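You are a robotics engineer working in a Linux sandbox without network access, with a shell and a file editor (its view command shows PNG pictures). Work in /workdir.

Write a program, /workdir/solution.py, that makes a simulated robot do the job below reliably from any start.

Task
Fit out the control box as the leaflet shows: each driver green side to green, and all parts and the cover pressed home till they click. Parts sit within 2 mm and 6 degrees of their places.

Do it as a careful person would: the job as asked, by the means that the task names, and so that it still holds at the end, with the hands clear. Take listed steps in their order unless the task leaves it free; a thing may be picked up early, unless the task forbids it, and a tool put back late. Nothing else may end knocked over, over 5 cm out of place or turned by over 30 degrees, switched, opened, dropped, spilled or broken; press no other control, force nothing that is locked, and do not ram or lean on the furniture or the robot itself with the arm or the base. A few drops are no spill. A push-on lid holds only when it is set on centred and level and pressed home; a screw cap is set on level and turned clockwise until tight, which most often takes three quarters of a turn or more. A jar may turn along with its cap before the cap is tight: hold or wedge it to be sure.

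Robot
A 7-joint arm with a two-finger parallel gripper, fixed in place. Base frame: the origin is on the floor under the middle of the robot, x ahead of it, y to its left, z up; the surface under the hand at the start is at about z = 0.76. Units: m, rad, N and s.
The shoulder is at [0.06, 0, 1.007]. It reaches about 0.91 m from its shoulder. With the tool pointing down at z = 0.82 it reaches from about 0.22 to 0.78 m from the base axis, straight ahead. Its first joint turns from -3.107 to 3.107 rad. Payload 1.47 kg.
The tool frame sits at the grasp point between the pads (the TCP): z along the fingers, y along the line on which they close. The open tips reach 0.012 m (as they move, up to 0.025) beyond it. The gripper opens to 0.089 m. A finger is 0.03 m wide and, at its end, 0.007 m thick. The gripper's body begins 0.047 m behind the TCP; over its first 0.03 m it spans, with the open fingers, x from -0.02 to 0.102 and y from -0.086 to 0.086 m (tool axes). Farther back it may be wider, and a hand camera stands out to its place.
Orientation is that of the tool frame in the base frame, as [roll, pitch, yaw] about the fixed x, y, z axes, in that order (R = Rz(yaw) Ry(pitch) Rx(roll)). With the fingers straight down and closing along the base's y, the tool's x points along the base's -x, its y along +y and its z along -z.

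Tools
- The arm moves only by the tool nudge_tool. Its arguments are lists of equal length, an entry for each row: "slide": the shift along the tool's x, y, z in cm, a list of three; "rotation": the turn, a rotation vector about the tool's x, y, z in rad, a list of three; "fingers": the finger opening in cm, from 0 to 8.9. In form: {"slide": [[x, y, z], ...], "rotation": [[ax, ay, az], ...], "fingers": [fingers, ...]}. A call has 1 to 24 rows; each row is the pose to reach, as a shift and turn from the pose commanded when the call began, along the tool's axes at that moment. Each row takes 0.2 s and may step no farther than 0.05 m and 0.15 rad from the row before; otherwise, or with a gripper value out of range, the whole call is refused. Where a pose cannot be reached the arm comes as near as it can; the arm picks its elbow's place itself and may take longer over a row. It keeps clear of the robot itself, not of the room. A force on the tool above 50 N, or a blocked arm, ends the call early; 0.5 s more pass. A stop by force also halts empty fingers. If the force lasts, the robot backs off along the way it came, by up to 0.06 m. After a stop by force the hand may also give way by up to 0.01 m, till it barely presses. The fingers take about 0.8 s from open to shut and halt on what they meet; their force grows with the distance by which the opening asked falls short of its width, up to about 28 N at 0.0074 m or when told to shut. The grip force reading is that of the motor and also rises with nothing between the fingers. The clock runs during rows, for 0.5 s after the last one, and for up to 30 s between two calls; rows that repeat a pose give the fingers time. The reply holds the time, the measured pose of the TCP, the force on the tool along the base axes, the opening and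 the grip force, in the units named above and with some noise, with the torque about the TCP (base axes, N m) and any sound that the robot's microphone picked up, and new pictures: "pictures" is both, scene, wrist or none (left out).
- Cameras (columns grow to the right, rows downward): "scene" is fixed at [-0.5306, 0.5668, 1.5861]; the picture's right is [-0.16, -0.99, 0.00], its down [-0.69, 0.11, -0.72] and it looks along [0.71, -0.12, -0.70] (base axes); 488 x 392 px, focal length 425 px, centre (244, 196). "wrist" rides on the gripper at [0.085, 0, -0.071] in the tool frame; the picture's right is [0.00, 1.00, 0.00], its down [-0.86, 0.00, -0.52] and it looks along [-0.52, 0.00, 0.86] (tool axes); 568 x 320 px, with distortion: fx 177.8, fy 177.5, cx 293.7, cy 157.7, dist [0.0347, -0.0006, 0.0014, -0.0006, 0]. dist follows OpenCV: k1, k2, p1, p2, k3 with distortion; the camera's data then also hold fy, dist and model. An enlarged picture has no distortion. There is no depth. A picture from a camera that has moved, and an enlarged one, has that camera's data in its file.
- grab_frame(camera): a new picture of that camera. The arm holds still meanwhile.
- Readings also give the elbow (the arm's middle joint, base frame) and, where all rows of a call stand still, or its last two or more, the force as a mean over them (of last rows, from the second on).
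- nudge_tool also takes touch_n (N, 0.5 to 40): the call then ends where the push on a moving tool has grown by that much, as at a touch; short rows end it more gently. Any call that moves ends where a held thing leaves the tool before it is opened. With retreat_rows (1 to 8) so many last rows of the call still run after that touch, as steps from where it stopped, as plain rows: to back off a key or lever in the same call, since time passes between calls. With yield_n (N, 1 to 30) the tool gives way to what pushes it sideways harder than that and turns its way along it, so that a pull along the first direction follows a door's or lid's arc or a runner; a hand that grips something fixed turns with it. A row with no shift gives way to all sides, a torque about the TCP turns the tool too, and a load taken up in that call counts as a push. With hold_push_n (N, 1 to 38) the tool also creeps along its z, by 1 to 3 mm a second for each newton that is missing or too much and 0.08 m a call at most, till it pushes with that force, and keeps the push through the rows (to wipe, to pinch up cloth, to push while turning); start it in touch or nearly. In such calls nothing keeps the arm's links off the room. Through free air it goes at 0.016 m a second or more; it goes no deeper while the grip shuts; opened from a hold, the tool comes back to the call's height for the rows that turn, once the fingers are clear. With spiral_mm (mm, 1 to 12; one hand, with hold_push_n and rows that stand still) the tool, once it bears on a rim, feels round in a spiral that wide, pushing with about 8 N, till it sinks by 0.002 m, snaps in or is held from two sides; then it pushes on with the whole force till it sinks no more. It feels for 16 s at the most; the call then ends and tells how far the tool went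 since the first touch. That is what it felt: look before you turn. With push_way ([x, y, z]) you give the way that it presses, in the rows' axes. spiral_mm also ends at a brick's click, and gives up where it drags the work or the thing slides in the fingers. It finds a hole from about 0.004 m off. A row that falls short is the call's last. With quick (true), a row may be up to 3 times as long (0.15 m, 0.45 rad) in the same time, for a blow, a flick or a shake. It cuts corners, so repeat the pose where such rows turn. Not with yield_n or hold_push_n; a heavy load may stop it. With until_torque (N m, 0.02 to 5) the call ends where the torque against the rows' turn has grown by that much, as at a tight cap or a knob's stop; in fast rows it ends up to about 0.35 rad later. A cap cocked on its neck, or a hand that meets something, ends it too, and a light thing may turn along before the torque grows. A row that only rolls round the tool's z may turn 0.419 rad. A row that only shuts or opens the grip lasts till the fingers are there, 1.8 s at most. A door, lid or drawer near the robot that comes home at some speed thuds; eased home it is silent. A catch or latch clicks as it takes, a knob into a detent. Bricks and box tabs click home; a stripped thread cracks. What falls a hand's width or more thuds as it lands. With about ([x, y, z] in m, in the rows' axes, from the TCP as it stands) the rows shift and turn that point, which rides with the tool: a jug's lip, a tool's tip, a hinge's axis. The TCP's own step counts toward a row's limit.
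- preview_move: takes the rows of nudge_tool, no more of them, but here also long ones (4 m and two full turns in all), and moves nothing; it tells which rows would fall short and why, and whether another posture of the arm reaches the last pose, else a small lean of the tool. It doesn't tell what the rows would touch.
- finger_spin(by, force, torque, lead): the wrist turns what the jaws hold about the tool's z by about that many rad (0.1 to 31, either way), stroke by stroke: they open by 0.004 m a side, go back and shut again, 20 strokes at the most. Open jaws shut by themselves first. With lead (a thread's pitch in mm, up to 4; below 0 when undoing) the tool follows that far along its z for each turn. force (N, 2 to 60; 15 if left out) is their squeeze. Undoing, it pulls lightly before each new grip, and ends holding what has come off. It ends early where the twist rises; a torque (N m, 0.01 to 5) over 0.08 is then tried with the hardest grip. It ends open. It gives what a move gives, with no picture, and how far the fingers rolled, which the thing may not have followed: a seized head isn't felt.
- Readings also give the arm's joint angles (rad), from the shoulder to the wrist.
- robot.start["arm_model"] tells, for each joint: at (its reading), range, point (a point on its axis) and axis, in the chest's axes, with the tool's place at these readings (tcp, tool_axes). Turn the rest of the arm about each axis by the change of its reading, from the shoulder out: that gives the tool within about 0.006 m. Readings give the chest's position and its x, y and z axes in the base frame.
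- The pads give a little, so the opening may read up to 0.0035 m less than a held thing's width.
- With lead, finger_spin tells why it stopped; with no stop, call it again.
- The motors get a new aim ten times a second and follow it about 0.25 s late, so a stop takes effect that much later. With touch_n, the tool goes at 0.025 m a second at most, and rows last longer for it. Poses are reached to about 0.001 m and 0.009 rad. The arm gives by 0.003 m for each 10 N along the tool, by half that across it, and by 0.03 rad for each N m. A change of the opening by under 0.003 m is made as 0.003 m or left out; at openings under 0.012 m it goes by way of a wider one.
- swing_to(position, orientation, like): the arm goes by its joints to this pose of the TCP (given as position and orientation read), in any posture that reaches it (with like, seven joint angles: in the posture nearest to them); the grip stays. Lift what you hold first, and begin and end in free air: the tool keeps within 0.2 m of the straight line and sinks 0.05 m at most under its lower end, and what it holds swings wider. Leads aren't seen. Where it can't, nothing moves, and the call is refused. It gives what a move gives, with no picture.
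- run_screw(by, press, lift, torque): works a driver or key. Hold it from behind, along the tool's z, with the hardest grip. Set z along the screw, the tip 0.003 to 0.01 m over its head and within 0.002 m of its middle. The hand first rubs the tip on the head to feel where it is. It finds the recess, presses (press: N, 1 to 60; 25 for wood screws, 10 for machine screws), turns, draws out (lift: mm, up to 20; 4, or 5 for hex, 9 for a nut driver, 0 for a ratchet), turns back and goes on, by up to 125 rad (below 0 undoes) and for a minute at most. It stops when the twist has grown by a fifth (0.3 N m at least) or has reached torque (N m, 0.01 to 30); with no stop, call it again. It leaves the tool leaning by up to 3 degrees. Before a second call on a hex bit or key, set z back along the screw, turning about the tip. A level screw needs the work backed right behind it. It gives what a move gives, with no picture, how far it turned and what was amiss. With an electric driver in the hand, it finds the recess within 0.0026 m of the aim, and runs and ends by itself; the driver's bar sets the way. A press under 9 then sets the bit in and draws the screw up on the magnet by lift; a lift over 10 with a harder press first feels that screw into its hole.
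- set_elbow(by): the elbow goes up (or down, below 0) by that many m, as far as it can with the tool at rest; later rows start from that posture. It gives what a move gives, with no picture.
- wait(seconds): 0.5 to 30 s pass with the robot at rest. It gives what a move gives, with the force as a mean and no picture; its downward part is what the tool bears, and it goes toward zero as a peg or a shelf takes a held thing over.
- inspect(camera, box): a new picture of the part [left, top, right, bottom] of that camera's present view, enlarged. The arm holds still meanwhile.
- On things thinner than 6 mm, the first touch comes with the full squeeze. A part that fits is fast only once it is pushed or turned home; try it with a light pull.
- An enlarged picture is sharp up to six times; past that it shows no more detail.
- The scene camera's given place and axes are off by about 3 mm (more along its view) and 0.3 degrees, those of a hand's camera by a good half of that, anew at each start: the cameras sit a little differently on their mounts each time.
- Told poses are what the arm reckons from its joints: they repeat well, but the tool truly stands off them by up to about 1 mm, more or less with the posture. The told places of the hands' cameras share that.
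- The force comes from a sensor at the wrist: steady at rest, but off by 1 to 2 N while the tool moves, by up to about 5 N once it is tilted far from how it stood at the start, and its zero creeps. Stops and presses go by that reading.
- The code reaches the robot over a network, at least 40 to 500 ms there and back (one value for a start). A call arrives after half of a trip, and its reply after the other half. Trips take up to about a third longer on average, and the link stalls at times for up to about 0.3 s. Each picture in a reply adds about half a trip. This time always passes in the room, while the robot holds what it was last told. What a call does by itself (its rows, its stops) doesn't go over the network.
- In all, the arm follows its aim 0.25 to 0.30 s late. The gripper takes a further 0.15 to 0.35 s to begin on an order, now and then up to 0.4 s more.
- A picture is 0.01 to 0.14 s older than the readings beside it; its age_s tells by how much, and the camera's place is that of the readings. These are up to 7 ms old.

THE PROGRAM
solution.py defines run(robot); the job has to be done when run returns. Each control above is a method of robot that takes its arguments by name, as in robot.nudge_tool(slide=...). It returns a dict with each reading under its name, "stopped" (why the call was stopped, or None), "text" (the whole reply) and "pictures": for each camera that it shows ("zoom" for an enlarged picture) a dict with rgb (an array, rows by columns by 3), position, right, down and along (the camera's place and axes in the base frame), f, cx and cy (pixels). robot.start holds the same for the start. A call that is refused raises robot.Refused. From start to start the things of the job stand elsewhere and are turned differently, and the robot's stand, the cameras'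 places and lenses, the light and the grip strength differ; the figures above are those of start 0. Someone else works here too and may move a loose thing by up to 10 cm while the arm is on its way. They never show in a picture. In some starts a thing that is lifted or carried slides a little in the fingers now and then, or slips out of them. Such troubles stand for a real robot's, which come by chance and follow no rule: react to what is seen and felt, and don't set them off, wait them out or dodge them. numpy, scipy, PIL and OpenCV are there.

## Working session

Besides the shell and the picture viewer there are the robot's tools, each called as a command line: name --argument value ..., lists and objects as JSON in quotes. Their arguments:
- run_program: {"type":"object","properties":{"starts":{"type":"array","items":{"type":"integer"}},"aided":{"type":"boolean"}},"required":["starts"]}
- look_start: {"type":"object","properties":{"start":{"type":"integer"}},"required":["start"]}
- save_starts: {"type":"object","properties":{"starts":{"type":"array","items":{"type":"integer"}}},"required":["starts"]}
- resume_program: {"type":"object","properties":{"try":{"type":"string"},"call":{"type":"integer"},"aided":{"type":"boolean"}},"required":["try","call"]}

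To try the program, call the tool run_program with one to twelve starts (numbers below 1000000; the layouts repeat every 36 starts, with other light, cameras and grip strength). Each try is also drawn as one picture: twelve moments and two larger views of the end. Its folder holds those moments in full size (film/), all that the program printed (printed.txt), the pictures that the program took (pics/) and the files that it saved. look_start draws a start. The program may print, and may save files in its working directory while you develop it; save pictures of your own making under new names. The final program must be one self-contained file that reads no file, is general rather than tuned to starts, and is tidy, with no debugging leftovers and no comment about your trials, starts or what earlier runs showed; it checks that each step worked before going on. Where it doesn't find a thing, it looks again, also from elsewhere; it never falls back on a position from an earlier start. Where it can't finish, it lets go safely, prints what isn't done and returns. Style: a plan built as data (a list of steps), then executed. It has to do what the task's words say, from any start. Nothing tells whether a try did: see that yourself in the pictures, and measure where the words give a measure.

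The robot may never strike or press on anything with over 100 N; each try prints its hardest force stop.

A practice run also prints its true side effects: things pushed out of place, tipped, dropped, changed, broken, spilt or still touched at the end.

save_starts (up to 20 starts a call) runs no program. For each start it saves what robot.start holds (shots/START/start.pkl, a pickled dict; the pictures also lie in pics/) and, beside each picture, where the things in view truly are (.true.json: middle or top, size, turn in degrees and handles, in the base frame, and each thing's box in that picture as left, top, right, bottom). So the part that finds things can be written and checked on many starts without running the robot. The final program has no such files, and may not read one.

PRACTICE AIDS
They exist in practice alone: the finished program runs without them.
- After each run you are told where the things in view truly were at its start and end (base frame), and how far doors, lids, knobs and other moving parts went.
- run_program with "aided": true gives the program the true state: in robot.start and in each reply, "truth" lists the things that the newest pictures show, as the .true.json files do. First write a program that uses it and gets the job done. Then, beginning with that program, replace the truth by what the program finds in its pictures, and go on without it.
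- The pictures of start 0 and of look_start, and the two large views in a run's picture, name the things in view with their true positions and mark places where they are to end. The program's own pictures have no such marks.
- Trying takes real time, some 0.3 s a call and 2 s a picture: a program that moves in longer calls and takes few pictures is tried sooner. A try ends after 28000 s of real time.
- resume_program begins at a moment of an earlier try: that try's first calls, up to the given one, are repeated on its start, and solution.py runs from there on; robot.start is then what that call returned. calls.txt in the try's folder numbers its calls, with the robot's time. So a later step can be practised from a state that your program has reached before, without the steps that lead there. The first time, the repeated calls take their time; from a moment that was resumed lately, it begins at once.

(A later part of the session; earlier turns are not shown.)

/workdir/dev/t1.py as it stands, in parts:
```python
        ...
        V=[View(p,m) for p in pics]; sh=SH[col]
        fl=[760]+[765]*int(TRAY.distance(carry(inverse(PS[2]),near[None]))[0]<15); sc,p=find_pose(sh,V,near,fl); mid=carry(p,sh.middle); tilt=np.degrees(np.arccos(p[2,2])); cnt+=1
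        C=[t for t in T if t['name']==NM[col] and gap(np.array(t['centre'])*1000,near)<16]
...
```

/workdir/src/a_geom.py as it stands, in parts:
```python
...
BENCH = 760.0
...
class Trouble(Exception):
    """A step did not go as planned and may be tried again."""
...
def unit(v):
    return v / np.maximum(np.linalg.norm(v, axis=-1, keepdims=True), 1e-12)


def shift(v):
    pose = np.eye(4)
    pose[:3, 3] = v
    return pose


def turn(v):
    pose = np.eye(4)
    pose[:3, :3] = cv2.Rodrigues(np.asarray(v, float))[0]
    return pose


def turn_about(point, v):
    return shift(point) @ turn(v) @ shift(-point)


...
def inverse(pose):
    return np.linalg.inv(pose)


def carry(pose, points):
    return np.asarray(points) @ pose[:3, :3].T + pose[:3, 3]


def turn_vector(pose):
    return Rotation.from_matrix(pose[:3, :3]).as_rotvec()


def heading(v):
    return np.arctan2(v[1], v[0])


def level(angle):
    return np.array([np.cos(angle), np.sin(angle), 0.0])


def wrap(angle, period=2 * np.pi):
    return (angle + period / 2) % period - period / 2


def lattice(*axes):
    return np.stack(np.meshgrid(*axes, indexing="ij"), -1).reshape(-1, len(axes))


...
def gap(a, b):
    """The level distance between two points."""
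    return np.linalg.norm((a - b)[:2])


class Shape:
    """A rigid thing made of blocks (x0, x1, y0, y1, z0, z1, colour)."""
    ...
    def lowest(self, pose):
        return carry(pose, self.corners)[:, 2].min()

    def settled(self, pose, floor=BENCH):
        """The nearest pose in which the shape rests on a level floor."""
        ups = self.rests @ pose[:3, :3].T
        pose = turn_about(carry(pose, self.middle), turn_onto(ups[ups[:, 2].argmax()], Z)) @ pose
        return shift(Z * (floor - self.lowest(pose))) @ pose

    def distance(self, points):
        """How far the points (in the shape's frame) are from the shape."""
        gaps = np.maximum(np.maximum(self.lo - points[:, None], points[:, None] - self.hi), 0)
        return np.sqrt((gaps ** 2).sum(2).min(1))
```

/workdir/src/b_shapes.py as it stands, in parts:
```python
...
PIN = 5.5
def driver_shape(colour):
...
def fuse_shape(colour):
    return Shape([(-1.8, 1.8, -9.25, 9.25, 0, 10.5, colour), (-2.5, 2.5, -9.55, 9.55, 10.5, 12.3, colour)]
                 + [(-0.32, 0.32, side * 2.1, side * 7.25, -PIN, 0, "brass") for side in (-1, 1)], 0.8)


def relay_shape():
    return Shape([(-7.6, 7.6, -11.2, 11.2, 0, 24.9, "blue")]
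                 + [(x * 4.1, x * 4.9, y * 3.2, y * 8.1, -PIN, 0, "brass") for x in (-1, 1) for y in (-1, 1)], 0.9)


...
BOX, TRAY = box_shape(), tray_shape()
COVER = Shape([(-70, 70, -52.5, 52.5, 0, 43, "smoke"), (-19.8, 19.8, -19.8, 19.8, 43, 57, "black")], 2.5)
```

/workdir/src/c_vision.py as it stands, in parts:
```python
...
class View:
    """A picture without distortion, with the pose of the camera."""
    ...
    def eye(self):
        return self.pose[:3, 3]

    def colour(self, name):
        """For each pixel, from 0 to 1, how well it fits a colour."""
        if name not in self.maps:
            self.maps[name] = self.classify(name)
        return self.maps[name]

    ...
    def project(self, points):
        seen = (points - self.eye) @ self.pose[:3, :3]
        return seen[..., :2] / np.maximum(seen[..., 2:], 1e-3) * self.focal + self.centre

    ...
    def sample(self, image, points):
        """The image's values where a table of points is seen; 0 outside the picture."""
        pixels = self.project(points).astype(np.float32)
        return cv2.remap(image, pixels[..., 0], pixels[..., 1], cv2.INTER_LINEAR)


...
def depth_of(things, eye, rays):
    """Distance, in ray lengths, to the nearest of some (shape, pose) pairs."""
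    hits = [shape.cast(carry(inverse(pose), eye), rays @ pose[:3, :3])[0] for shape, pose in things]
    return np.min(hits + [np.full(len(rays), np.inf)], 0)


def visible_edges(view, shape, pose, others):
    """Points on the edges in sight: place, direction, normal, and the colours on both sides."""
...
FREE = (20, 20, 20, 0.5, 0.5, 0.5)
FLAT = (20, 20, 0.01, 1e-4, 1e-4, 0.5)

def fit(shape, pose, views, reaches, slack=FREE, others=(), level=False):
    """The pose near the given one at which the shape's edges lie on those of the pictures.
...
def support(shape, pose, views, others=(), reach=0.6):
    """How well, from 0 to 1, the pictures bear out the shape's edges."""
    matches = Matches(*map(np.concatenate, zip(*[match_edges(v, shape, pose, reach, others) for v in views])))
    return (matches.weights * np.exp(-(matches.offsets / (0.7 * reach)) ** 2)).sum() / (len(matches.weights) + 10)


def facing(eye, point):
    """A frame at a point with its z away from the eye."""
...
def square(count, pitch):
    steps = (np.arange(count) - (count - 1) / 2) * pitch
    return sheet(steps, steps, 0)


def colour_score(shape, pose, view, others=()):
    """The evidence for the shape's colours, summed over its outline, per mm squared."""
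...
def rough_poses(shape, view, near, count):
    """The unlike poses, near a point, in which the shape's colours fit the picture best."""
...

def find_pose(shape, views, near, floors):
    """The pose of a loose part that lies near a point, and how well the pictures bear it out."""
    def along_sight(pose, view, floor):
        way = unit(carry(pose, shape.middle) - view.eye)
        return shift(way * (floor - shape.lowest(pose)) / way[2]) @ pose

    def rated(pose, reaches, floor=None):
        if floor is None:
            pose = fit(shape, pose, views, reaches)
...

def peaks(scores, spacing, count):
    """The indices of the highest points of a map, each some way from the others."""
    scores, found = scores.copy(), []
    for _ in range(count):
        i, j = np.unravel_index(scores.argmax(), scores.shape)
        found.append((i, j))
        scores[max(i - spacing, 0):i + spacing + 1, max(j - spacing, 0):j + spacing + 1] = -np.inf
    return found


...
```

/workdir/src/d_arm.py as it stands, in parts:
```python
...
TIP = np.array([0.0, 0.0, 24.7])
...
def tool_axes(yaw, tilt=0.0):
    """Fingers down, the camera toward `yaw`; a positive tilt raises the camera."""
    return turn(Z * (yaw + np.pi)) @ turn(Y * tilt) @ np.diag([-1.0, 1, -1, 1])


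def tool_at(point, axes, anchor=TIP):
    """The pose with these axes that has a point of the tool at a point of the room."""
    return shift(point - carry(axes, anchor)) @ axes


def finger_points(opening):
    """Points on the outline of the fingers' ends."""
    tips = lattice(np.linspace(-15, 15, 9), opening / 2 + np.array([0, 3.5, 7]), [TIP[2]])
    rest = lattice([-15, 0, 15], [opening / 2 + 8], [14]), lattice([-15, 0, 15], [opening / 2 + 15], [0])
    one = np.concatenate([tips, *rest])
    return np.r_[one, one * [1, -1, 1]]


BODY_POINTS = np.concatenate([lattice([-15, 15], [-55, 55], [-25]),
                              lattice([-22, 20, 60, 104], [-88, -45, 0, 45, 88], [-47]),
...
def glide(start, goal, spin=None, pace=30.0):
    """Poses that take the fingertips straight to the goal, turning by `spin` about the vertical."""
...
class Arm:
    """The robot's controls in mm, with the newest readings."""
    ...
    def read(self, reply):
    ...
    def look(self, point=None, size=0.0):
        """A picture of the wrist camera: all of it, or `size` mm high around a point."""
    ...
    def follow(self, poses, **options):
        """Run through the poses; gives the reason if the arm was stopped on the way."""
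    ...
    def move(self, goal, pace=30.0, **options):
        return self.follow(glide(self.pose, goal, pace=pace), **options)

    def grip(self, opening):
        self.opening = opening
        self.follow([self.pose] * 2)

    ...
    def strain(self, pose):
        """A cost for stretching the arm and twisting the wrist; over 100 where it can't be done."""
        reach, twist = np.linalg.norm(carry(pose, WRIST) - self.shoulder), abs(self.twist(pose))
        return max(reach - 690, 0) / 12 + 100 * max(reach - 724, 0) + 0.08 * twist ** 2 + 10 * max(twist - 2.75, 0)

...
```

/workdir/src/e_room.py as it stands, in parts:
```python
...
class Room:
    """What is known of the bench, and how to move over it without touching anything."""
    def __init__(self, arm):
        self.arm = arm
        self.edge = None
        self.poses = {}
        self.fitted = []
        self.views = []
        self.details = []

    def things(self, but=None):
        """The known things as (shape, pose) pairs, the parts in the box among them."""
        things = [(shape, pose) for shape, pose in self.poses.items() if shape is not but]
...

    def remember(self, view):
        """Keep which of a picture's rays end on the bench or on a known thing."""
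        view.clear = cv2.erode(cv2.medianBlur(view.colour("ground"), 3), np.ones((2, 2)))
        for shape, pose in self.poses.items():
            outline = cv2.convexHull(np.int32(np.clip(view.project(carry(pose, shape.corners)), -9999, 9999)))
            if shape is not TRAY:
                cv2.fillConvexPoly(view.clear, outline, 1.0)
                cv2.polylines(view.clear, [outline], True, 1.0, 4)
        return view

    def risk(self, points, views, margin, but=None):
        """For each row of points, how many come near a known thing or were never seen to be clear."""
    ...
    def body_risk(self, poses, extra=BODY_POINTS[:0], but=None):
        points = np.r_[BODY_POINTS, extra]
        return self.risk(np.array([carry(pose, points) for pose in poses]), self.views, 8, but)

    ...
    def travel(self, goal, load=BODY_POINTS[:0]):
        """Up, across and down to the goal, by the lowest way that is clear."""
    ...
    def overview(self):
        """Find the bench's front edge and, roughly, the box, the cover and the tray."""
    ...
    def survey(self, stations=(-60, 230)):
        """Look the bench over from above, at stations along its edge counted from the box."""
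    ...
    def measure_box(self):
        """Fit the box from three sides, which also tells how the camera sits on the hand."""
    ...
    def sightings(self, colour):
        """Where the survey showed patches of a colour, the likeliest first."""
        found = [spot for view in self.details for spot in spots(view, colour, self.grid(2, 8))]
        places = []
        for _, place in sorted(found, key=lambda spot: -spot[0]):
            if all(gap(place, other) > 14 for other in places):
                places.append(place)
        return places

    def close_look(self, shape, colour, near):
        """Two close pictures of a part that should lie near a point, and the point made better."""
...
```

View /workdir/dev/m1.png

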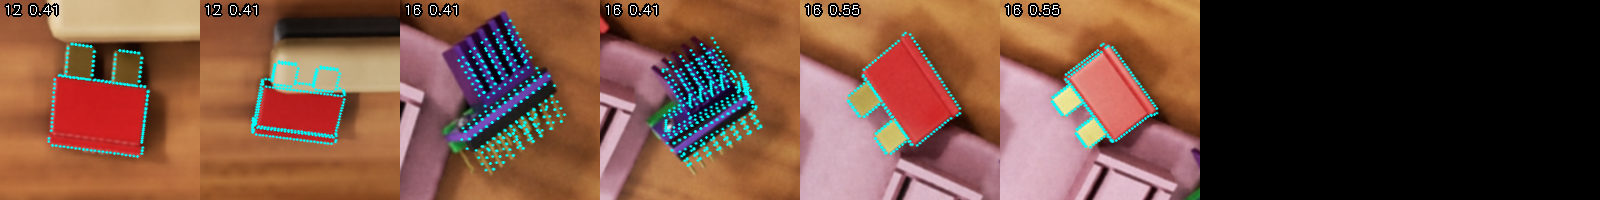

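```bash
cd /workdir && python3 - <<'E'
s=open('src/a_geom.py').read()
s=s.replace('''    def distance(self, points):''','''    def height(self, points):
        """The height of the shape's top at the points (in the shape's frame); 0 beside it."""
        over = ((points[:, None, :2] > self.lo[:, :2]) & (points[:, None, :2] < self.hi[:, :2])).all(2)
        return (over * self.hi[:, 2]).max(1)

    def cheeks(self, axis):
        """Points on the two outermost faces across an axis, which a grip along it bears on."""
        sides = []
        for bounds, end in ((self.lo, self.lo[:, axis].min()), (self.hi, self.hi[:, axis].max())):
            outer = np.abs(bounds[:, axis] - end) < 0.5
            lo, hi = self.lo[outer].min(0), self.hi[outer].max(0)
            lo[axis] = hi[axis] = end
            sides.append(np.unique(lattice(*np.linspace(lo, hi, 13)[1::2].T), axis=0))
        return np.array(sides)

    def distance(self, points):''')
s+='''

def surface(things, points):
    """The height of the bench, or of whichever of the (shape, pose) pairs stands there."""
    tops = [pose[2, 3] + shape.height(carry(inverse(pose), points)) for shape, pose in things]
    return np.max([np.where(top > pose[2, 3], top, 0) for top, (_, pose) in zip(tops, things)]
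                  + [np.full(len(points), BENCH)], 0)
'''
open('src/a_geom.py','w').write(s)

s=open('src/c_vision.py').read()
a=s.index('def find_pose'); b=s.index('def peaks')
s=s[:a]+'''def share_of_colour(shape, pose, view, colour):
    """How much of the colour seen around a shape lies within its outline."""
    points = carry(facing(view.eye, carry(pose, shape.middle)), square(50, shape.radius / 16))
    rays = (points - view.eye).reshape(-1, 3)
    seen = view.sample(view.colour(colour), points).ravel()
    return seen[np.isfinite(depth_of([(shape, pose)], view.eye, rays))].sum() / (seen.sum() + 10)


def find_pose(shape, views, near, things):
    """How well the pictures show a loose part near a point, among known things, and its pose."""
    def along_sight(pose, view, floor):
        way = unit(carry(pose, shape.middle) - view.eye)
        return shift(way * (floor - shape.lowest(pose)) / way[2]) @ pose

    def rated(pose, slack, bonus):
        pose = fit(shape, pose, views, (2.5, 1.8, 1.2, 0.8), slack, level=True)
        corners = carry(pose, shape.corners)
        sunk = np.clip((surface(things, corners) - corners[:, 2]).max() - 1.5, 0, 5)
        return bonus * support(shape, pose, views) - 0.04 * sunk, pose

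    def tried(pose, view):
        floor = surface(things, carry(pose, [shape.middle]))[0]
        rest = along_sight(shape.settled(pose, shape.lowest(pose)), view, floor)
        return [rated(pose, FREE, 1), rated(rest, RESTING, 1.15)]

    results = []
    for view in views:
        for pose in rough_poses(shape, view, near, 4):
            poses = [along_sight(pose, view, BENCH + rise) for rise in (0, 3, 6, 10, 15, 20, 26)]
            results += tried(max(poses, key=lambda p: sum(colour_score(shape, p, v) for v in views)), view)
    dice = np.random.default_rng(0)
    for k in range(24):
        results.sort(key=lambda result: -result[0])
        pose = results[k % 3][1]
        pose = shift(dice.normal(0, (0.8, 0.8, 2))) @ turn_about(carry(pose, shape.middle), dice.normal(0, 0.1, 3)) @ pose
        results += tried(pose, views[k % 2])
    return max(results, key=lambda result: result[0])


'''+s[b:]
s=s.replace('''FLAT = (20''','''RESTING = (20, 20, 0.5, 1e-4, 1e-4, 0.5)
FLAT = (20''')
open('src/c_vision.py','w').write(s)
s=open('dev/t1.py').read()
s=s.replace("fl=[760]+[765]*int(TRAY.distance(carry(inverse(PS[2]),near[None]))[0]<15); sc,p=find_pose(sh,V,near,fl);","sc,p=find_pose(sh,V,near,[(TRAY,PS[2])]); sc*=0.4+0.6*max(share_of_colour(sh,p,v,col) for v in V);")
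open('dev/t1.py','w').write(s)

s=open('src/b_shapes.py').read()
s+='''
# bite: how far above the seat the fingers' corner goes in a grip from the side.
Part = namedtuple("Part", "name shape colour seat keyed bite")


def driver(name, shape, colour, x):
    return Part(name, shape, colour, shift([x, 25, 27]), True, 5.0)


MOTOR_DRIVER = driver_shape("purple")
PARTS = [
    driver("X driver", MOTOR_DRIVER, "purple", -45),
    driver("Y driver", MOTOR_DRIVER, "purple", -15),
    driver("Z driver", MOTOR_DRIVER, "purple", 15),
    driver("extruder driver", driver_shape("orange"), "orange", 45),
    Part("10 A fuse", fuse_shape("red"), "red", shift([-45, -21, 27]), False, 6.0),
    Part("20 A fuse", fuse_shape("yellow"), "yellow", shift([-17, -21, 27]), False, 6.0),
    Part("bed relay", relay_shape(), "blue", shift([16, -21, 27]), False, 10.0),
]
'''
open('src/b_shapes.py','w').write(s)

s=open('src/d_arm.py').read()
s=s.replace('''BODY_POINTS =''','''def fingers_shape(opening):
    half = opening / 2
    return Shape([block for side in (-1, 1) for block in (
        (-15, 15, side * half, side * (half + 7), -30, TIP[2], "black"),
        (-15, 15, side * half, side * (half + 15), -40, 5, "black"))], 50)


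BODY_POINTS =''')
s=s.replace('''    def grip(self, opening):''','''    def rise(self, by):
        return self.move(shift(by * Z) @ self.pose, pace=15)

    def feel(self, goal, force=3.0):
        """Go straight to the goal, slower toward the end, and stop at a touch."""
        length = np.linalg.norm(goal[:3, 3] - self.pose[:3, 3])
        near = shift(unit(self.pose[:3, 3] - goal[:3, 3]) * min(length, 7)) @ goal
        return self.follow(glide(self.pose, near, pace=3.5) + glide(near, goal, pace=1.2), touch_n=force)

    def grip(self, opening):''')
open('src/d_arm.py','w').write(s)

s=open('src/e_room.py').read()
s=s.replace('''    def remember(self, view):
        """Keep which of a picture's rays end on the bench or on a known thing."""''','''    def remember(self, view, more=()):
        """Note which of a picture's rays end on the bench or on a known thing."""''').replace('''        for shape, pose in self.poses.items():
            outline''','''        for shape, pose in [*self.poses.items(), *more]:
            outline''')
open('src/e_room.py','w').write(s)
E
cat > src/f_job.py <<'E'


# ---------------------------------------------------------------- the job

SIDE_TILT = 1.38
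Grasp = namedtuple("Grasp", "tool opening width cheeks")


def grip_axes(across, lean=0.0):
    """Tool axes that close along a direction and point down, but for a lean about that direction."""
    down = unit(across * across[2] - Z)
    axes = np.eye(4)
    axes[:3, :3] = np.array([np.cross(across, down), across, down]).T
    return axes @ turn(-lean * Y)


def coverage(tool, cheeks):
    """The share of the worse covered of two faces that lies between the fingers."""
    x, _, z = carry(inverse(tool), cheeks).transpose(2, 0, 1)
    return (np.clip(15 - np.abs(x), 0, 1) * np.clip(TIP[2] - z, 0, 1)).mean(1).min()


class Job:
    """The steps of the plan and the handling that they are made of."""

    def __init__(self, robot):
        self.arm = Arm(robot)
        self.room = Room(self.arm)
        self.stage = None
        self.held = None
        self.fresh = []
        self.failed = []

    # ------------------------------------------------------------ looking

    def look_round(self):
        self.arm.grip(32)
        self.room.overview()
        self.room.survey()
        self.room.measure_box()

    def examine(self, part, near):
        """How surely the part lies near a point, and its pose."""
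        room = self.room
        views, near = room.close_look(part.shape, part.colour, near)
        if not views:
            return 0, None
        score, pose = find_pose(part.shape, views, near, room.things())
        self.fresh = [room.remember(view, [(part.shape, pose)]) for view in views]
        return score * (0.4 + 0.6 * max(share_of_colour(part.shape, pose, v, part.colour) for v in views)), pose

    def find(self, part, near=None):
        """The pose of a loose part; where it isn't as last seen, the bench is surveyed anew."""
        room = self.room
        for stations in (None, (-60, 230), (-380, -170, 80, 320)):
            if stations:
                room.survey(stations)
            places = room.sightings(part.colour)[:3] if stations or near is None else [near]
            for place in places:
                score, pose = self.examine(part, place)
                room.forget(place)
                if score > 0.28:
                    return pose
        raise Trouble(f"the {part.name} is nowhere to be seen")

    # ------------------------------------------------------------ gripping and setting down

    def side_pose(self, corner, yaw):
        return tool_at(corner, tool_axes(yaw, SIDE_TILT), TIP - 15 * X)

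    def choose_stage(self):
        """A clear spot at the front edge, with x along the way that the hand points to grip from the side."""
        arm, room = self.arm, self.room
        stages, poses, costs = [], [], []
        for along, depth, slant in product(range(-700, 700, 20), (50, 62), np.arange(-0.9, 1, 0.15)):
            stage = room.edge @ shift([depth, along, 0]) @ turn(slant * Z)
            spot, yaw = stage[:3, 3], heading(stage[:3, 0])
            across, reach = abs(wrap(yaw - heading(spot - arm.shoulder))), gap(spot, arm.shoulder)
            if across > 1 and 430 < reach < 715:
                stages.append(stage)
                poses.append(self.side_pose(spot, yaw))
                costs.append(2 * abs(across - 1.15) + 2 * abs(slant) + reach / 300 + (62 - depth) / 30)
        ring = np.array([[radius * level(a) for a in np.arange(16) * np.pi / 8] for radius in (20, 38)]).reshape(-1, 3)
        behind = lattice([45, 80, 115, 150], [-80, -40, 0, 40, 80], [30])
        around = np.array([carry(stage, np.r_[ring + 8 * Z, behind]) for stage in stages])
        costs = np.array(costs) + room.risk(around, room.views, 14)
        self.stage = stages[room.best(poses, costs)]

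    def top_grasps(self, part, pose):
        """Ways to take a lying part from above, with their costs."""
        shape, things = part.shape, self.room.things()
        for axis, sign, margin in product(range(3), (1, -1), (5, 2.5)):
            across, cheeks = sign * pose[:3, axis], carry(pose, shape.cheeks(axis))
            if abs(across[2]) > 0.65:
                continue
            width = np.ptp(shape.corners[:, axis])
            opening = width + 2 * margin
            tips = lattice(np.linspace(-16, 16, 9), np.linspace(-1, 1, 9) * (opening / 2 + 8), [TIP[2]])
            middle = cheeks.mean((0, 1))
            for lean, slide in product(np.arange(-4, 5) * 0.15, (0, -4, 4, -8, 8, -12, 12, -16, 16)):
                axes = grip_axes(across if abs(across[2]) > 0.04 else unit(across * [1, 1, 0]), lean)
                tool = tool_at(middle + slide * unit(axes[:3, 0] * [1, 1, 0]), axes)
                points = carry(tool, tips)
                sink = (points[:, 2] - surface(things, points)).min() - np.clip(0.15 * (middle[2] - shape.lowest(pose)), 0.6, 2)
                down = unit(axes[:3, 2] * (across[2] ** 2 > 0.0016) + -Z * (across[2] ** 2 <= 0.0016))
                tool = shift(down * sink / -down[2]) @ tool
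                covered = coverage(tool, cheeks)
                if covered > 0.25:
                    cost = (1, 0, 3)[axis] + 3 * abs(lean) + 6 * (1 - covered) + (5 - margin) / 2 + abs(slide) / 12
                    yield Grasp(tool, opening, width, cheeks), cost

    def choose(self, options):
        """The best of some (grasp, cost) pairs, sparing those like the ones that have failed."""
        grasps, costs = zip(*options) if options else ((), ())
        if not grasps:
            raise Trouble("the fingers have no room")
        fingers = np.array([carry(g.tool, finger_points(g.opening)) for g in grasps])
        costs = np.array(costs) + 0.6 * self.room.risk(fingers, self.fresh, 1.5)
        for tool in self.failed:
            costs += [4 * np.exp(-(gap(g.tool[:3, 3], tool[:3, 3]) / 6) ** 2) for g in grasps]
        return grasps[self.room.best([g.tool for g in grasps], costs)]

    def close_on(self, grasp, pose, touch_first=False):
        """Come straight down from just above a grasp, shut the fingers and check that they hold."""
        arm = self.arm
        arm.grip(grasp.opening)
        if arm.feel(shift(-2.5 * touch_first * Z) @ grasp.tool):
            arm.rise(0.6)
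        self.failed.append(grasp.tool)
        if arm.pose[2, 3] - grasp.tool[2, 3] > 2.5 and coverage(arm.pose, grasp.cheeks) < 0.3:
            raise Trouble("the fingers came down on something")
        arm.grip(0)
        self.held = inverse(arm.pose) @ pose
        self.held[1, 3] -= carry(inverse(arm.pose), grasp.cheeks)[..., 1].mean()
        self.grasp = grasp
        arm.rise(12)
        self.check_hold()
        self.failed.pop()

    def check_hold(self):
        if not -4.5 < self.arm.width - self.grasp.width < 1.5:
            raise Trouble(f"the fingers don't hold the part ({self.arm.width:.1f} mm)")

    def load(self, shape):
        """Points around the held thing, in the tool's frame."""
        return carry(self.held, lattice(*zip(shape.lo.min(0), shape.hi.max(0))))

    def take_from_above(self, options, pose):
        grasp = self.choose(list(options))
        self.room.travel(shift(32 * Z) @ grasp.tool)
        self.close_on(grasp, pose, touch_first=np.ptp(grasp.cheeks[..., 2]) < 8)

    def side_axes(self, pose):
        """The level axis of a part to grip it across, and the way to come at it, its top first."""
        axis = 1 if abs(pose[2, 1]) < abs(pose[2, 0]) + 0.3 else 0
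        way = unit(np.cross(pose[:3, axis], Z))
        return axis, way * (-1 if way @ (pose[:3, 2] - 0.3 * self.stage[:3, 0]) > 0 else 1)

    def on_stage(self, part, pose):
        axis, way = self.side_axes(pose)
        return (gap(pose[:3, 3], self.stage[:3, 3]) < 22 and way @ self.stage[:3, 0] > 0.96
                and abs(pose[2, axis]) < 0.12)

    def take_from_side(self, part, pose):
        arm, shape = self.arm, part.shape
        axis, way = self.side_axes(pose)
        cheeks, width = carry(pose, shape.cheeks(axis)), np.ptp(shape.corners[:, axis])
        corner = carry(pose, [0, 0, part.bite]) if abs(pose[2, 2]) < 0.7 else pose[:3, 3] + 10 * way
        corner += way * (way @ pose[:3, 2]) * pose[2, 2] * (corner[2] - BENCH) * (abs(pose[2, 2]) < 0.7)
        corner[2] = BENCH + 0.6
        grasp = Grasp(self.side_pose(corner, heading(way)), width + 12, width, cheeks)
        upright = tool_at(corner + 55 * Z, tool_axes(heading(way)))
        self.room.travel(upright)
        if arm.move(shift(32 * Z) @ grasp.tool):
            raise Trouble("the hand can't be laid on its side")
        try:
            self.close_on(grasp, pose, touch_first=True)
        finally:
            arm.move(tool_at(carry(arm.pose, TIP) + 15 * Z, shift(-arm.pose[:3, 3]) @ arm.pose))
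            arm.move(upright)
            arm.read(arm.robot.set_elbow(by=0.2))
        self.check_hold()

    def set_down(self, part, goals):
        """Put the held part down in the best of some (pose, cost) pairs, and give that pose."""
        arm, shape = self.arm, part.shape
        poses, costs, tools = [], [], []
        for (goal, cost), rock in product(goals, np.arange(-3, 4) * 0.07):
            pose = turn_about(goal[:3, 3], rock * (goal @ inverse(self.held))[:3, 1]) @ goal
            tool = pose @ inverse(self.held)
            fingers = carry(tool, finger_points(arm.width))[:, 2].min()
            tools.append(shift(Z * (BENCH - min(fingers, shape.lowest(pose)))) @ tool)
            poses.append(goal)
            costs.append(cost + 10 * abs(rock) + 0.8 * max(shape.lowest(pose) - fingers + 1, 0))
        best = self.room.best(tools, costs)
        self.room.travel(shift(14 * Z) @ tools[best], self.load(shape))
        self.check_hold()
        arm.feel(shift(-3 * Z) @ tools[best])
        arm.rise(0.5)
        self.let_go(self.grasp.width + 9)
        return poses[best]

    def let_go(self, opening):
        self.arm.grip(opening)
        self.held = None
        self.arm.rise(35)

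    def lay_on_stage(self, part, pose):
        """Set the held part down so that its top faces the hand that will come from the side."""
        rest = part.shape.settled(pose)
        rest = shift((self.stage[:3, 3] - rest[:3, 3]) * [1, 1, 0]) @ rest
        swing = heading(self.stage[:3, 0]) - heading(self.side_axes(rest)[1])
        return self.set_down(part, [(turn_about(rest[:3, 3], swing * Z) @ rest, 0)])

    def stand_on_stage(self, part):
        """Set the held part down as it now hangs, turned whichever way suits the hand."""
        rest = part.shape.settled(self.arm.pose @ self.held)
        rest = shift((self.stage[:3, 3] + 10 * self.room.edge[:3, 0] - rest[:3, 3]) * [1, 1, 0]) @ rest
        return self.set_down(part, [(turn_about(rest[:3, 3], swing * Z) @ rest, abs(swing))
                                    for swing in np.arange(-4, 5) * 0.4])

    def upright_grasps(self, part, pose):
        """Ways to take a standing part by its ends so that it can be put on its socket."""
        seat = self.room.poses[BOX] @ part.seat
        cheeks, width = carry(pose, part.shape.cheeks(1)), np.ptp(part.shape.corners[:, 1])
        for sign, lean in product((1, -1), (0, -0.08, 0.08)):
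            grip = tool_at(Z * (1.2 + 15 * abs(lean)), grip_axes(sign * Y, lean))
            cost = self.arm.strain(seat @ grip) + self.room.body_risk([seat @ grip])[0] + 20 * abs(lean)
            yield Grasp(pose @ grip, width + 10, width, cheeks), cost

    def take_upright(self, part):
        """Handle a loose part until it hangs in the fingers with its pins down."""
        pose = self.find(part)
        for _ in range(7):
            if pose[2, 2] > 0.97:
                return self.take_from_above(self.upright_grasps(part, pose), pose)
            if self.on_stage(part, pose):
                self.take_from_side(part, pose)
                if not part.keyed and self.held[2, 2] < -0.9 and abs(self.held[1, 1]) > 0.9:
                    return None
                pose = self.stand_on_stage(part)
            else:
                self.take_from_above(self.top_grasps(part, pose), pose)
                pose = self.lay_on_stage(part, pose)
            pose = self.find(part, carry(pose, part.shape.middle))
        raise Trouble(f"the {part.name} won't stay upright")

    # ------------------------------------------------------------ plugging in

    def see_held(self, part):
        """Measure the held part and the box in one picture pose, so that their errors cancel."""
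        arm, room = self.arm, self.room
        middle = carry(arm.pose @ self.held, part.shape.middle)
        close, wide = arm.look(middle, 48), arm.look(middle - 18 * Z, 115)
        fingers = [(fingers_shape(self.grasp.width), arm.pose)]
        dice, results = np.random.default_rng(0), []
        for k in range(12):
            x, z, rock = dice.normal(0, (1.5, 1.5, 0.08)) * min(k, 1)
            start = arm.pose @ self.held @ shift([x, 0, z]) @ turn(rock * Y)
            pose = fit(part.shape, start, [close], (2.5, 1.8, 1.2, 0.8, 0.5), (2, 1, 2, 0.02, 0.15, 0.02), fingers)
            results.append((support(part.shape, pose, [close], fingers), pose))
        score, pose = max(results, key=lambda result: result[0])
        self.held = inverse(arm.pose) @ pose
        others = fingers + [(part.shape, pose)] + [(s, room.poses[BOX] @ seat) for s, seat in room.fitted]
        box = fit(BOX, room.poses[BOX], [wide], (4, 3, 2, 1.2, 0.8, 0.6), (20, 20, 1, 0.003, 0.003, 0.5), others)
        room.poses[BOX] = box
        return score, support(BOX, box, [wide], others, 1)

    def plug_in(self, part):
        arm, room = self.arm, self.room
        seats = [part.seat @ turn(flip * Z) for flip in ((0,) if part.keyed else (0, np.pi))]
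        tools = [room.poses[BOX] @ seat @ inverse(self.held) for seat in seats]
        seat = seats[room.best(tools, [0] * len(seats))]

        def tool(height):
            return room.poses[BOX] @ seat @ shift(height * Z) @ inverse(self.held)

        room.travel(tool(PIN + 28), self.load(part.shape))
        for height in (PIN + 5, PIN + 3):
            self.check_hold()
            self.see_held(part)
            arm.move(tool(height), pace=10)
        self.see_held(part)
        arm.move(tool(PIN + 1.5))
        arm.feel(tool(-1), 6)
        return seat
E
python3 - <<'E'
s=open('/workdir/src/e_room.py').read()
s=s.replace("        self.details = []\n        for station","        self.details, self.checked = [], []\n        for station")
s=s.replace("        self.details = []\n\n","        self.details = []\n        self.checked = []\n\n",1)
s=s.replace('''            if all(gap(place, other) > 14 for other in places):
                places.append(place)
        return places
''','''            if all(gap(place, other) > 16 for other in places + self.checked):
                places.append(place)
        return places

    def forget(self, place):
        self.checked.append(place)
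''')
open('/workdir/src/e_room.py','w').write(s)
E
cat > dev/dbg.py <<'E'


import pickle,time,functools
np.set_printoptions(precision=2,suppress=True,linewidth=200)
LOG=open('log.txt','w'); PICS=[]; T0=time.time()
def log(*a): print(*a,file=LOG); LOG.flush()
_vi=View.__init__
def _init(self,picture,*k): _vi(self,picture,*k); self.pic={k:v for k,v in picture.items()}
View.__init__=_init
def _overlay(v,things,around,size,out=240,others=(),label=''):
    im=(v.rgb[...,::-1]*255).clip(0,255).astype(np.uint8)
    c=v.project(around); h=size/2*v.focal/np.linalg.norm(around-v.eye); sc=out/2/h
    M=np.array([[sc,0,out/2-sc*c[0]],[0,sc,out/2-sc*c[1]]]); im=cv2.warpAffine(im,M,(out,out),flags=cv2.INTER_CUBIC)
    for sh,p in things:
        for q in v.project(visible_edges(v,sh,p,others)[0]): cv2.circle(im,tuple(int(x) for x in np.round((M@[*q,1])*4)),3,(255,255,0),-1,cv2.LINE_AA,2)
    cv2.putText(im,'%d %s'%(len(PICS),label),(3,14),0,0.45,(0,0,0),3); cv2.putText(im,'%d %s'%(len(PICS),label),(3,14),0,0.45,(255,255,255),1)
    PICS.append(im)
def _save():
    for k in range(0,len(PICS),35):
        P=PICS[k:k+35]; P=P+[np.zeros_like(P[0])]*(-len(P)%7)
        cv2.imwrite('ov%d.png'%(k//35),np.concatenate([np.concatenate(P[i:i+7],1) for i in range(0,len(P),7)]))
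def _desc(p): return '%s tilt %.0f head %.0f'%(p[:3,3],np.degrees(np.arccos(np.clip(p[2,2],-1,1))),np.degrees(heading(p[:3,0] if abs(p[2,2])>.7 else p[:3,2])))
def _wrap(cls,name,after=None):
    f=getattr(cls,name)
    @functools.wraps(f)
    def g(self,*a,**k):
        arm=getattr(self,'arm',self)
        try: r=f(self,*a,**k)
        except Trouble as e:
            log('   !',name,e); raise
        if after: after(self,r,*a,**k)
        else: log('%s done t=%.0f'%(name,arm.reply['clock']))
        return r
    setattr(cls,name,g)
_read=Arm.read; NC=[0]
def _rd(self,r):
    s=_read(self,r); tx=r.get('text','')
    snd=[l for l in tx.split('\n') if 'sound' in l or 'click' in l or 'thud' in l]
    if s or snd: log('     stop:',s,snd,'tip',carry(self.pose,TIP),'F',self.force)
    return s
Arm.read=_rd
def _ex(self,r,part,near):
    log('examine',part.name,near,'%.2f'%r[0],_desc(r[1]) if r[1] is not None else '','pic',len(PICS))
    if r[1] is not None: _overlay(self.fresh[1],[(part.shape,r[1])],carry(r[1],part.shape.middle),60,label='%.2f'%r[0])
_wrap(Job,'examine',_ex)
_wrap(Job,'choose',lambda s,g,o:log('  grasp tip',carry(g.tool,TIP),'z',g.tool[:3,2],'open %.1f cov %.2f strain %.1f'%(g.opening,coverage(g.tool,g.cheeks),s.arm.strain(g.tool)),'risk %.1f %.1f'%(s.room.risk(carry(g.tool,finger_points(g.opening))[None],s.fresh,1.5)[0],s.room.body_risk([g.tool])[0])))
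_wrap(Job,'close_on',lambda s,r,*a,**k:log('  gripped w %.1f held'%s.arm.width,s.held[:3,3],'q',s.arm.joints))
_wrap(Job,'choose_stage',lambda s,r:log('stage',s.stage[:3,3],'head %.2f'%heading(s.stage[:3,0]),'edge',s.room.edge[:3,3],'cover',s.room.poses[COVER][:3,3]))
_wrap(Job,'take_from_side',lambda s,r,*a:log('side done q',s.arm.joints,'w %.1f'%s.arm.width))
_wrap(Job,'set_down'); _wrap(Job,'look_round'); _wrap(Room,'survey')
_look=Arm.look; LAST=[]
def _lk(self,*a,**k):
    v=_look(self,*a,**k); LAST.append(v); del LAST[:-4]; return v
Arm.look=_lk
_sh=Job.see_held
def _see(self,part,*a,**k):
    h0=self.held.copy(); b0=self.room.poses[BOX].copy()
    try: r=_sh(self,part,*a,**k)
    finally:
        pose=self.arm.pose@self.held; fg=[(fingers_shape(self.grasp.width),self.arm.pose)]
        d=inverse(h0)@self.held; e=inverse(self.room.poses[BOX]@part.seat)@pose; db=inverse(b0)@self.room.poses[BOX]
        log('  see dheld',d[:3,3],np.degrees(turn_vector(d)),'dbox',db[:3,3],'rel',e[:3,3],np.degrees(turn_vector(e)).round(1),'pic',len(PICS))
        _overlay(LAST[-2],[(part.shape,pose),(BOX,self.room.poses[BOX])],carry(pose,part.shape.middle),48,others=fg)
    log('     scores',r)
    return r
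Job.see_held=_see
E
cat > dev/e6.py <<'E'
def run(robot):
    job=Job(robot); arm=job.arm; room=job.room
    try:
        job.look_round(); job.choose_stage()
        for part in (PARTS[0],PARTS[4],PARTS[6]):
            job.take_upright(part); seat=job.plug_in(part)
            rel=lambda: (inverse(room.poses[BOX]@seat)@arm.pose@job.held)[:3,3]
            log('touch',rel(),arm.force)
            for k in range(3):
                arm.follow(glide(arm.pose,shift(-4*Z)@arm.pose,pace=0.7),touch_n=12+10*k); log('push',rel(),arm.force,arm.reply['text'][:600] if k==0 else '')
            job.see_held(part); job.let_go(job.grasp.width+8); room.fitted.append((part.shape,part.seat))
            arm.look(carry(room.poses[BOX]@seat,[0,0,0]),60)
    except Trouble as e: print('trouble',e)
    finally: _save()
E
bash dev/mk.sh dev/dbg.py dev/e6.py; cd dev; python3 t1.py | cut -c1-400 | head -12
```

```text
10 found 8; 0 found 9; 1 found 9; 12 red 0.38 [ 1.65  1.45 -0.94] tilt 92/87 low 757.8 [276, 219] BAD
12 found 10; 16 red 0.52 [ 1.27 -0.51  1.15] tilt 100/108 low 763.0 [263, 0] BAD
16 found 10; 18 found 10; 3 orange 0.26 [-0.16  0.6   0.35] tilt 97/102 low 756.7 [56, 96] BAD
3 found 9; 4 found 9; 5 found 8; 
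false ['10 red 0.16', '10 blue 0.18', '0 red 0.17', '0 blue 0.16', '1 red 0.23', '1 blue 0.18', '12 purple 0.05', '12 blue 0.22', '16 red 0.12', '16 blue 0.21', '18 red 0.06', '18 blue 0.19', '3 purple 0.12', '3 red 0.20', '4 purple 0.11', '4 orange 0.05', '5 purple 0.11', '5 red 0.18', '5 blue 0.20'] t/each 1.9
purple [0.35 0.35 0.36 0.37 0.37 0.39 0.39 0.41 0.41 0.42 0.42 0.43 0.44 0.44 0.45 0.46 0.47 0.48 0.48 0.49 0.5  0.51 0.51 0.51 0.52 0.53 0.53 0.54 0.55 0.57 0.59 0.6 ]
orange [0.33 0.33 0.41 0.42 0.47 0.49 0.5  0.55 0.58 0.59 0.65]
red [0.4  0.53 0.54 0.56 0.57 0.64 0.65 0.66]
yellow [0.43 0.44 0.61 0.61 0.61 0.62 0.63 0.65 0.66 0.69 0.71 0.72 0.73 0.73 0.74 0.74 0.77]
blue [0.39 0.44 0.47 0.48 0.51 0.52 0.54 0.54 0.56 0.59 0.68]
[758.  758.8 758.8 759.  759.2 759.4 759.5 759.6 759.6 759.6 759.7 759.7 759.7 759.7 759.7 759.8 759.8 759.8 759.8 759.8 759.8 759.8 759.8 759.8 759.8 759.8 759.8 759.8
 759.8 759.9 759.9 759.9 759.9 759.9 759.9 759.9 759.9 759.9 759.9 759.9 759.9 759.9 759.9 759.9 759.9 759.9 760.  760.  760.  760.  760.  760.  760.  760.  760.  760.
```

run_program --starts '[2]'

```text
start 2: the program ran to its end; ended at 220 s after 129 calls; force stops 0; side effects: none; picture: runs/011_start2/film.png
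truly, at the start (base frame, m): control box middle [0.611, 0.025, 0.774], turned 75.0 degrees; motor driver middle [0.477, 0.246, 0.767], turned -27.0 degrees; motor driver middle [0.659, 0.267, 0.767], turned -96.0 degrees; motor driver middle [0.69, 0.193, 0.767], turned -14.0 degrees; extruder driver middle [0.509, 0.32, 0.767], turned 17.0 degrees; ten-amp fuse middle [0.529, 0.136, 0.762], turned -22.0 degrees; twenty-amp fuse middle [0.592, 0.213, 0.767], turned 71.0 degrees; bed relay middle [0.477, 0.068, 0.768], turned -152.0 degrees; fan cover middle [0.567, -0.178, 0.789], turned 102.0 degrees
truly, at the end (base frame, m): control box middle [0.611, 0.025, 0.774], turned 75.0 degrees; motor driver middle [0.575, -0.012, 0.797], turned 75.0 degrees; motor driver middle [0.659, 0.267, 0.767], turned -96.0 degrees; motor driver middle [0.69, 0.193, 0.767], turned -14.0 degrees; extruder driver middle [0.509, 0.32, 0.767], turned 17.0 degrees; ten-amp fuse middle [0.57, -0.068, 0.762], turned -56.0 degrees; twenty-amp fuse middle [0.592, 0.213, 0.767], turned 71.0 degrees; bed relay middle [0.477, 0.068, 0.768], turned -152.0 degrees; fan cover middle [0.567, -0.178, 0.789], turned 102.0 degrees; flux brush middle [0.715, 0.04, 0.769], turned -90.0 degrees; test cradle clamp middle [0.8, 0.007, 0.847], turned to 105.0 degrees (shut 0.0, open 105.0); lithium cell middle [0.748, 0.119, 0.769], turned -85.0 degrees; test cradle middle [0.805, -0.06, 0.776], turned -90.0 degrees; lithium cell middle [0.811, 0.109, 0.769], turned -85.0 degrees; red banana plug middle [0.843, -0.08, 0.793], turned -90.0 degrees; sensor board middle [0.735, -0.21, 0.764], turned -85.0 degrees
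truly, parts that move: test cradle clamp turns from 0 (shut) to 105 (open) degrees: 105 at the start, 105 to 105 on the way, 105 at the end; soldering station power switch turns from -12 (shut) to 12 (open) degrees: -12 at the start, -12 to -12 on the way, -12 at the end
trouble the fingers don't hold the part (0.0 mm)
```

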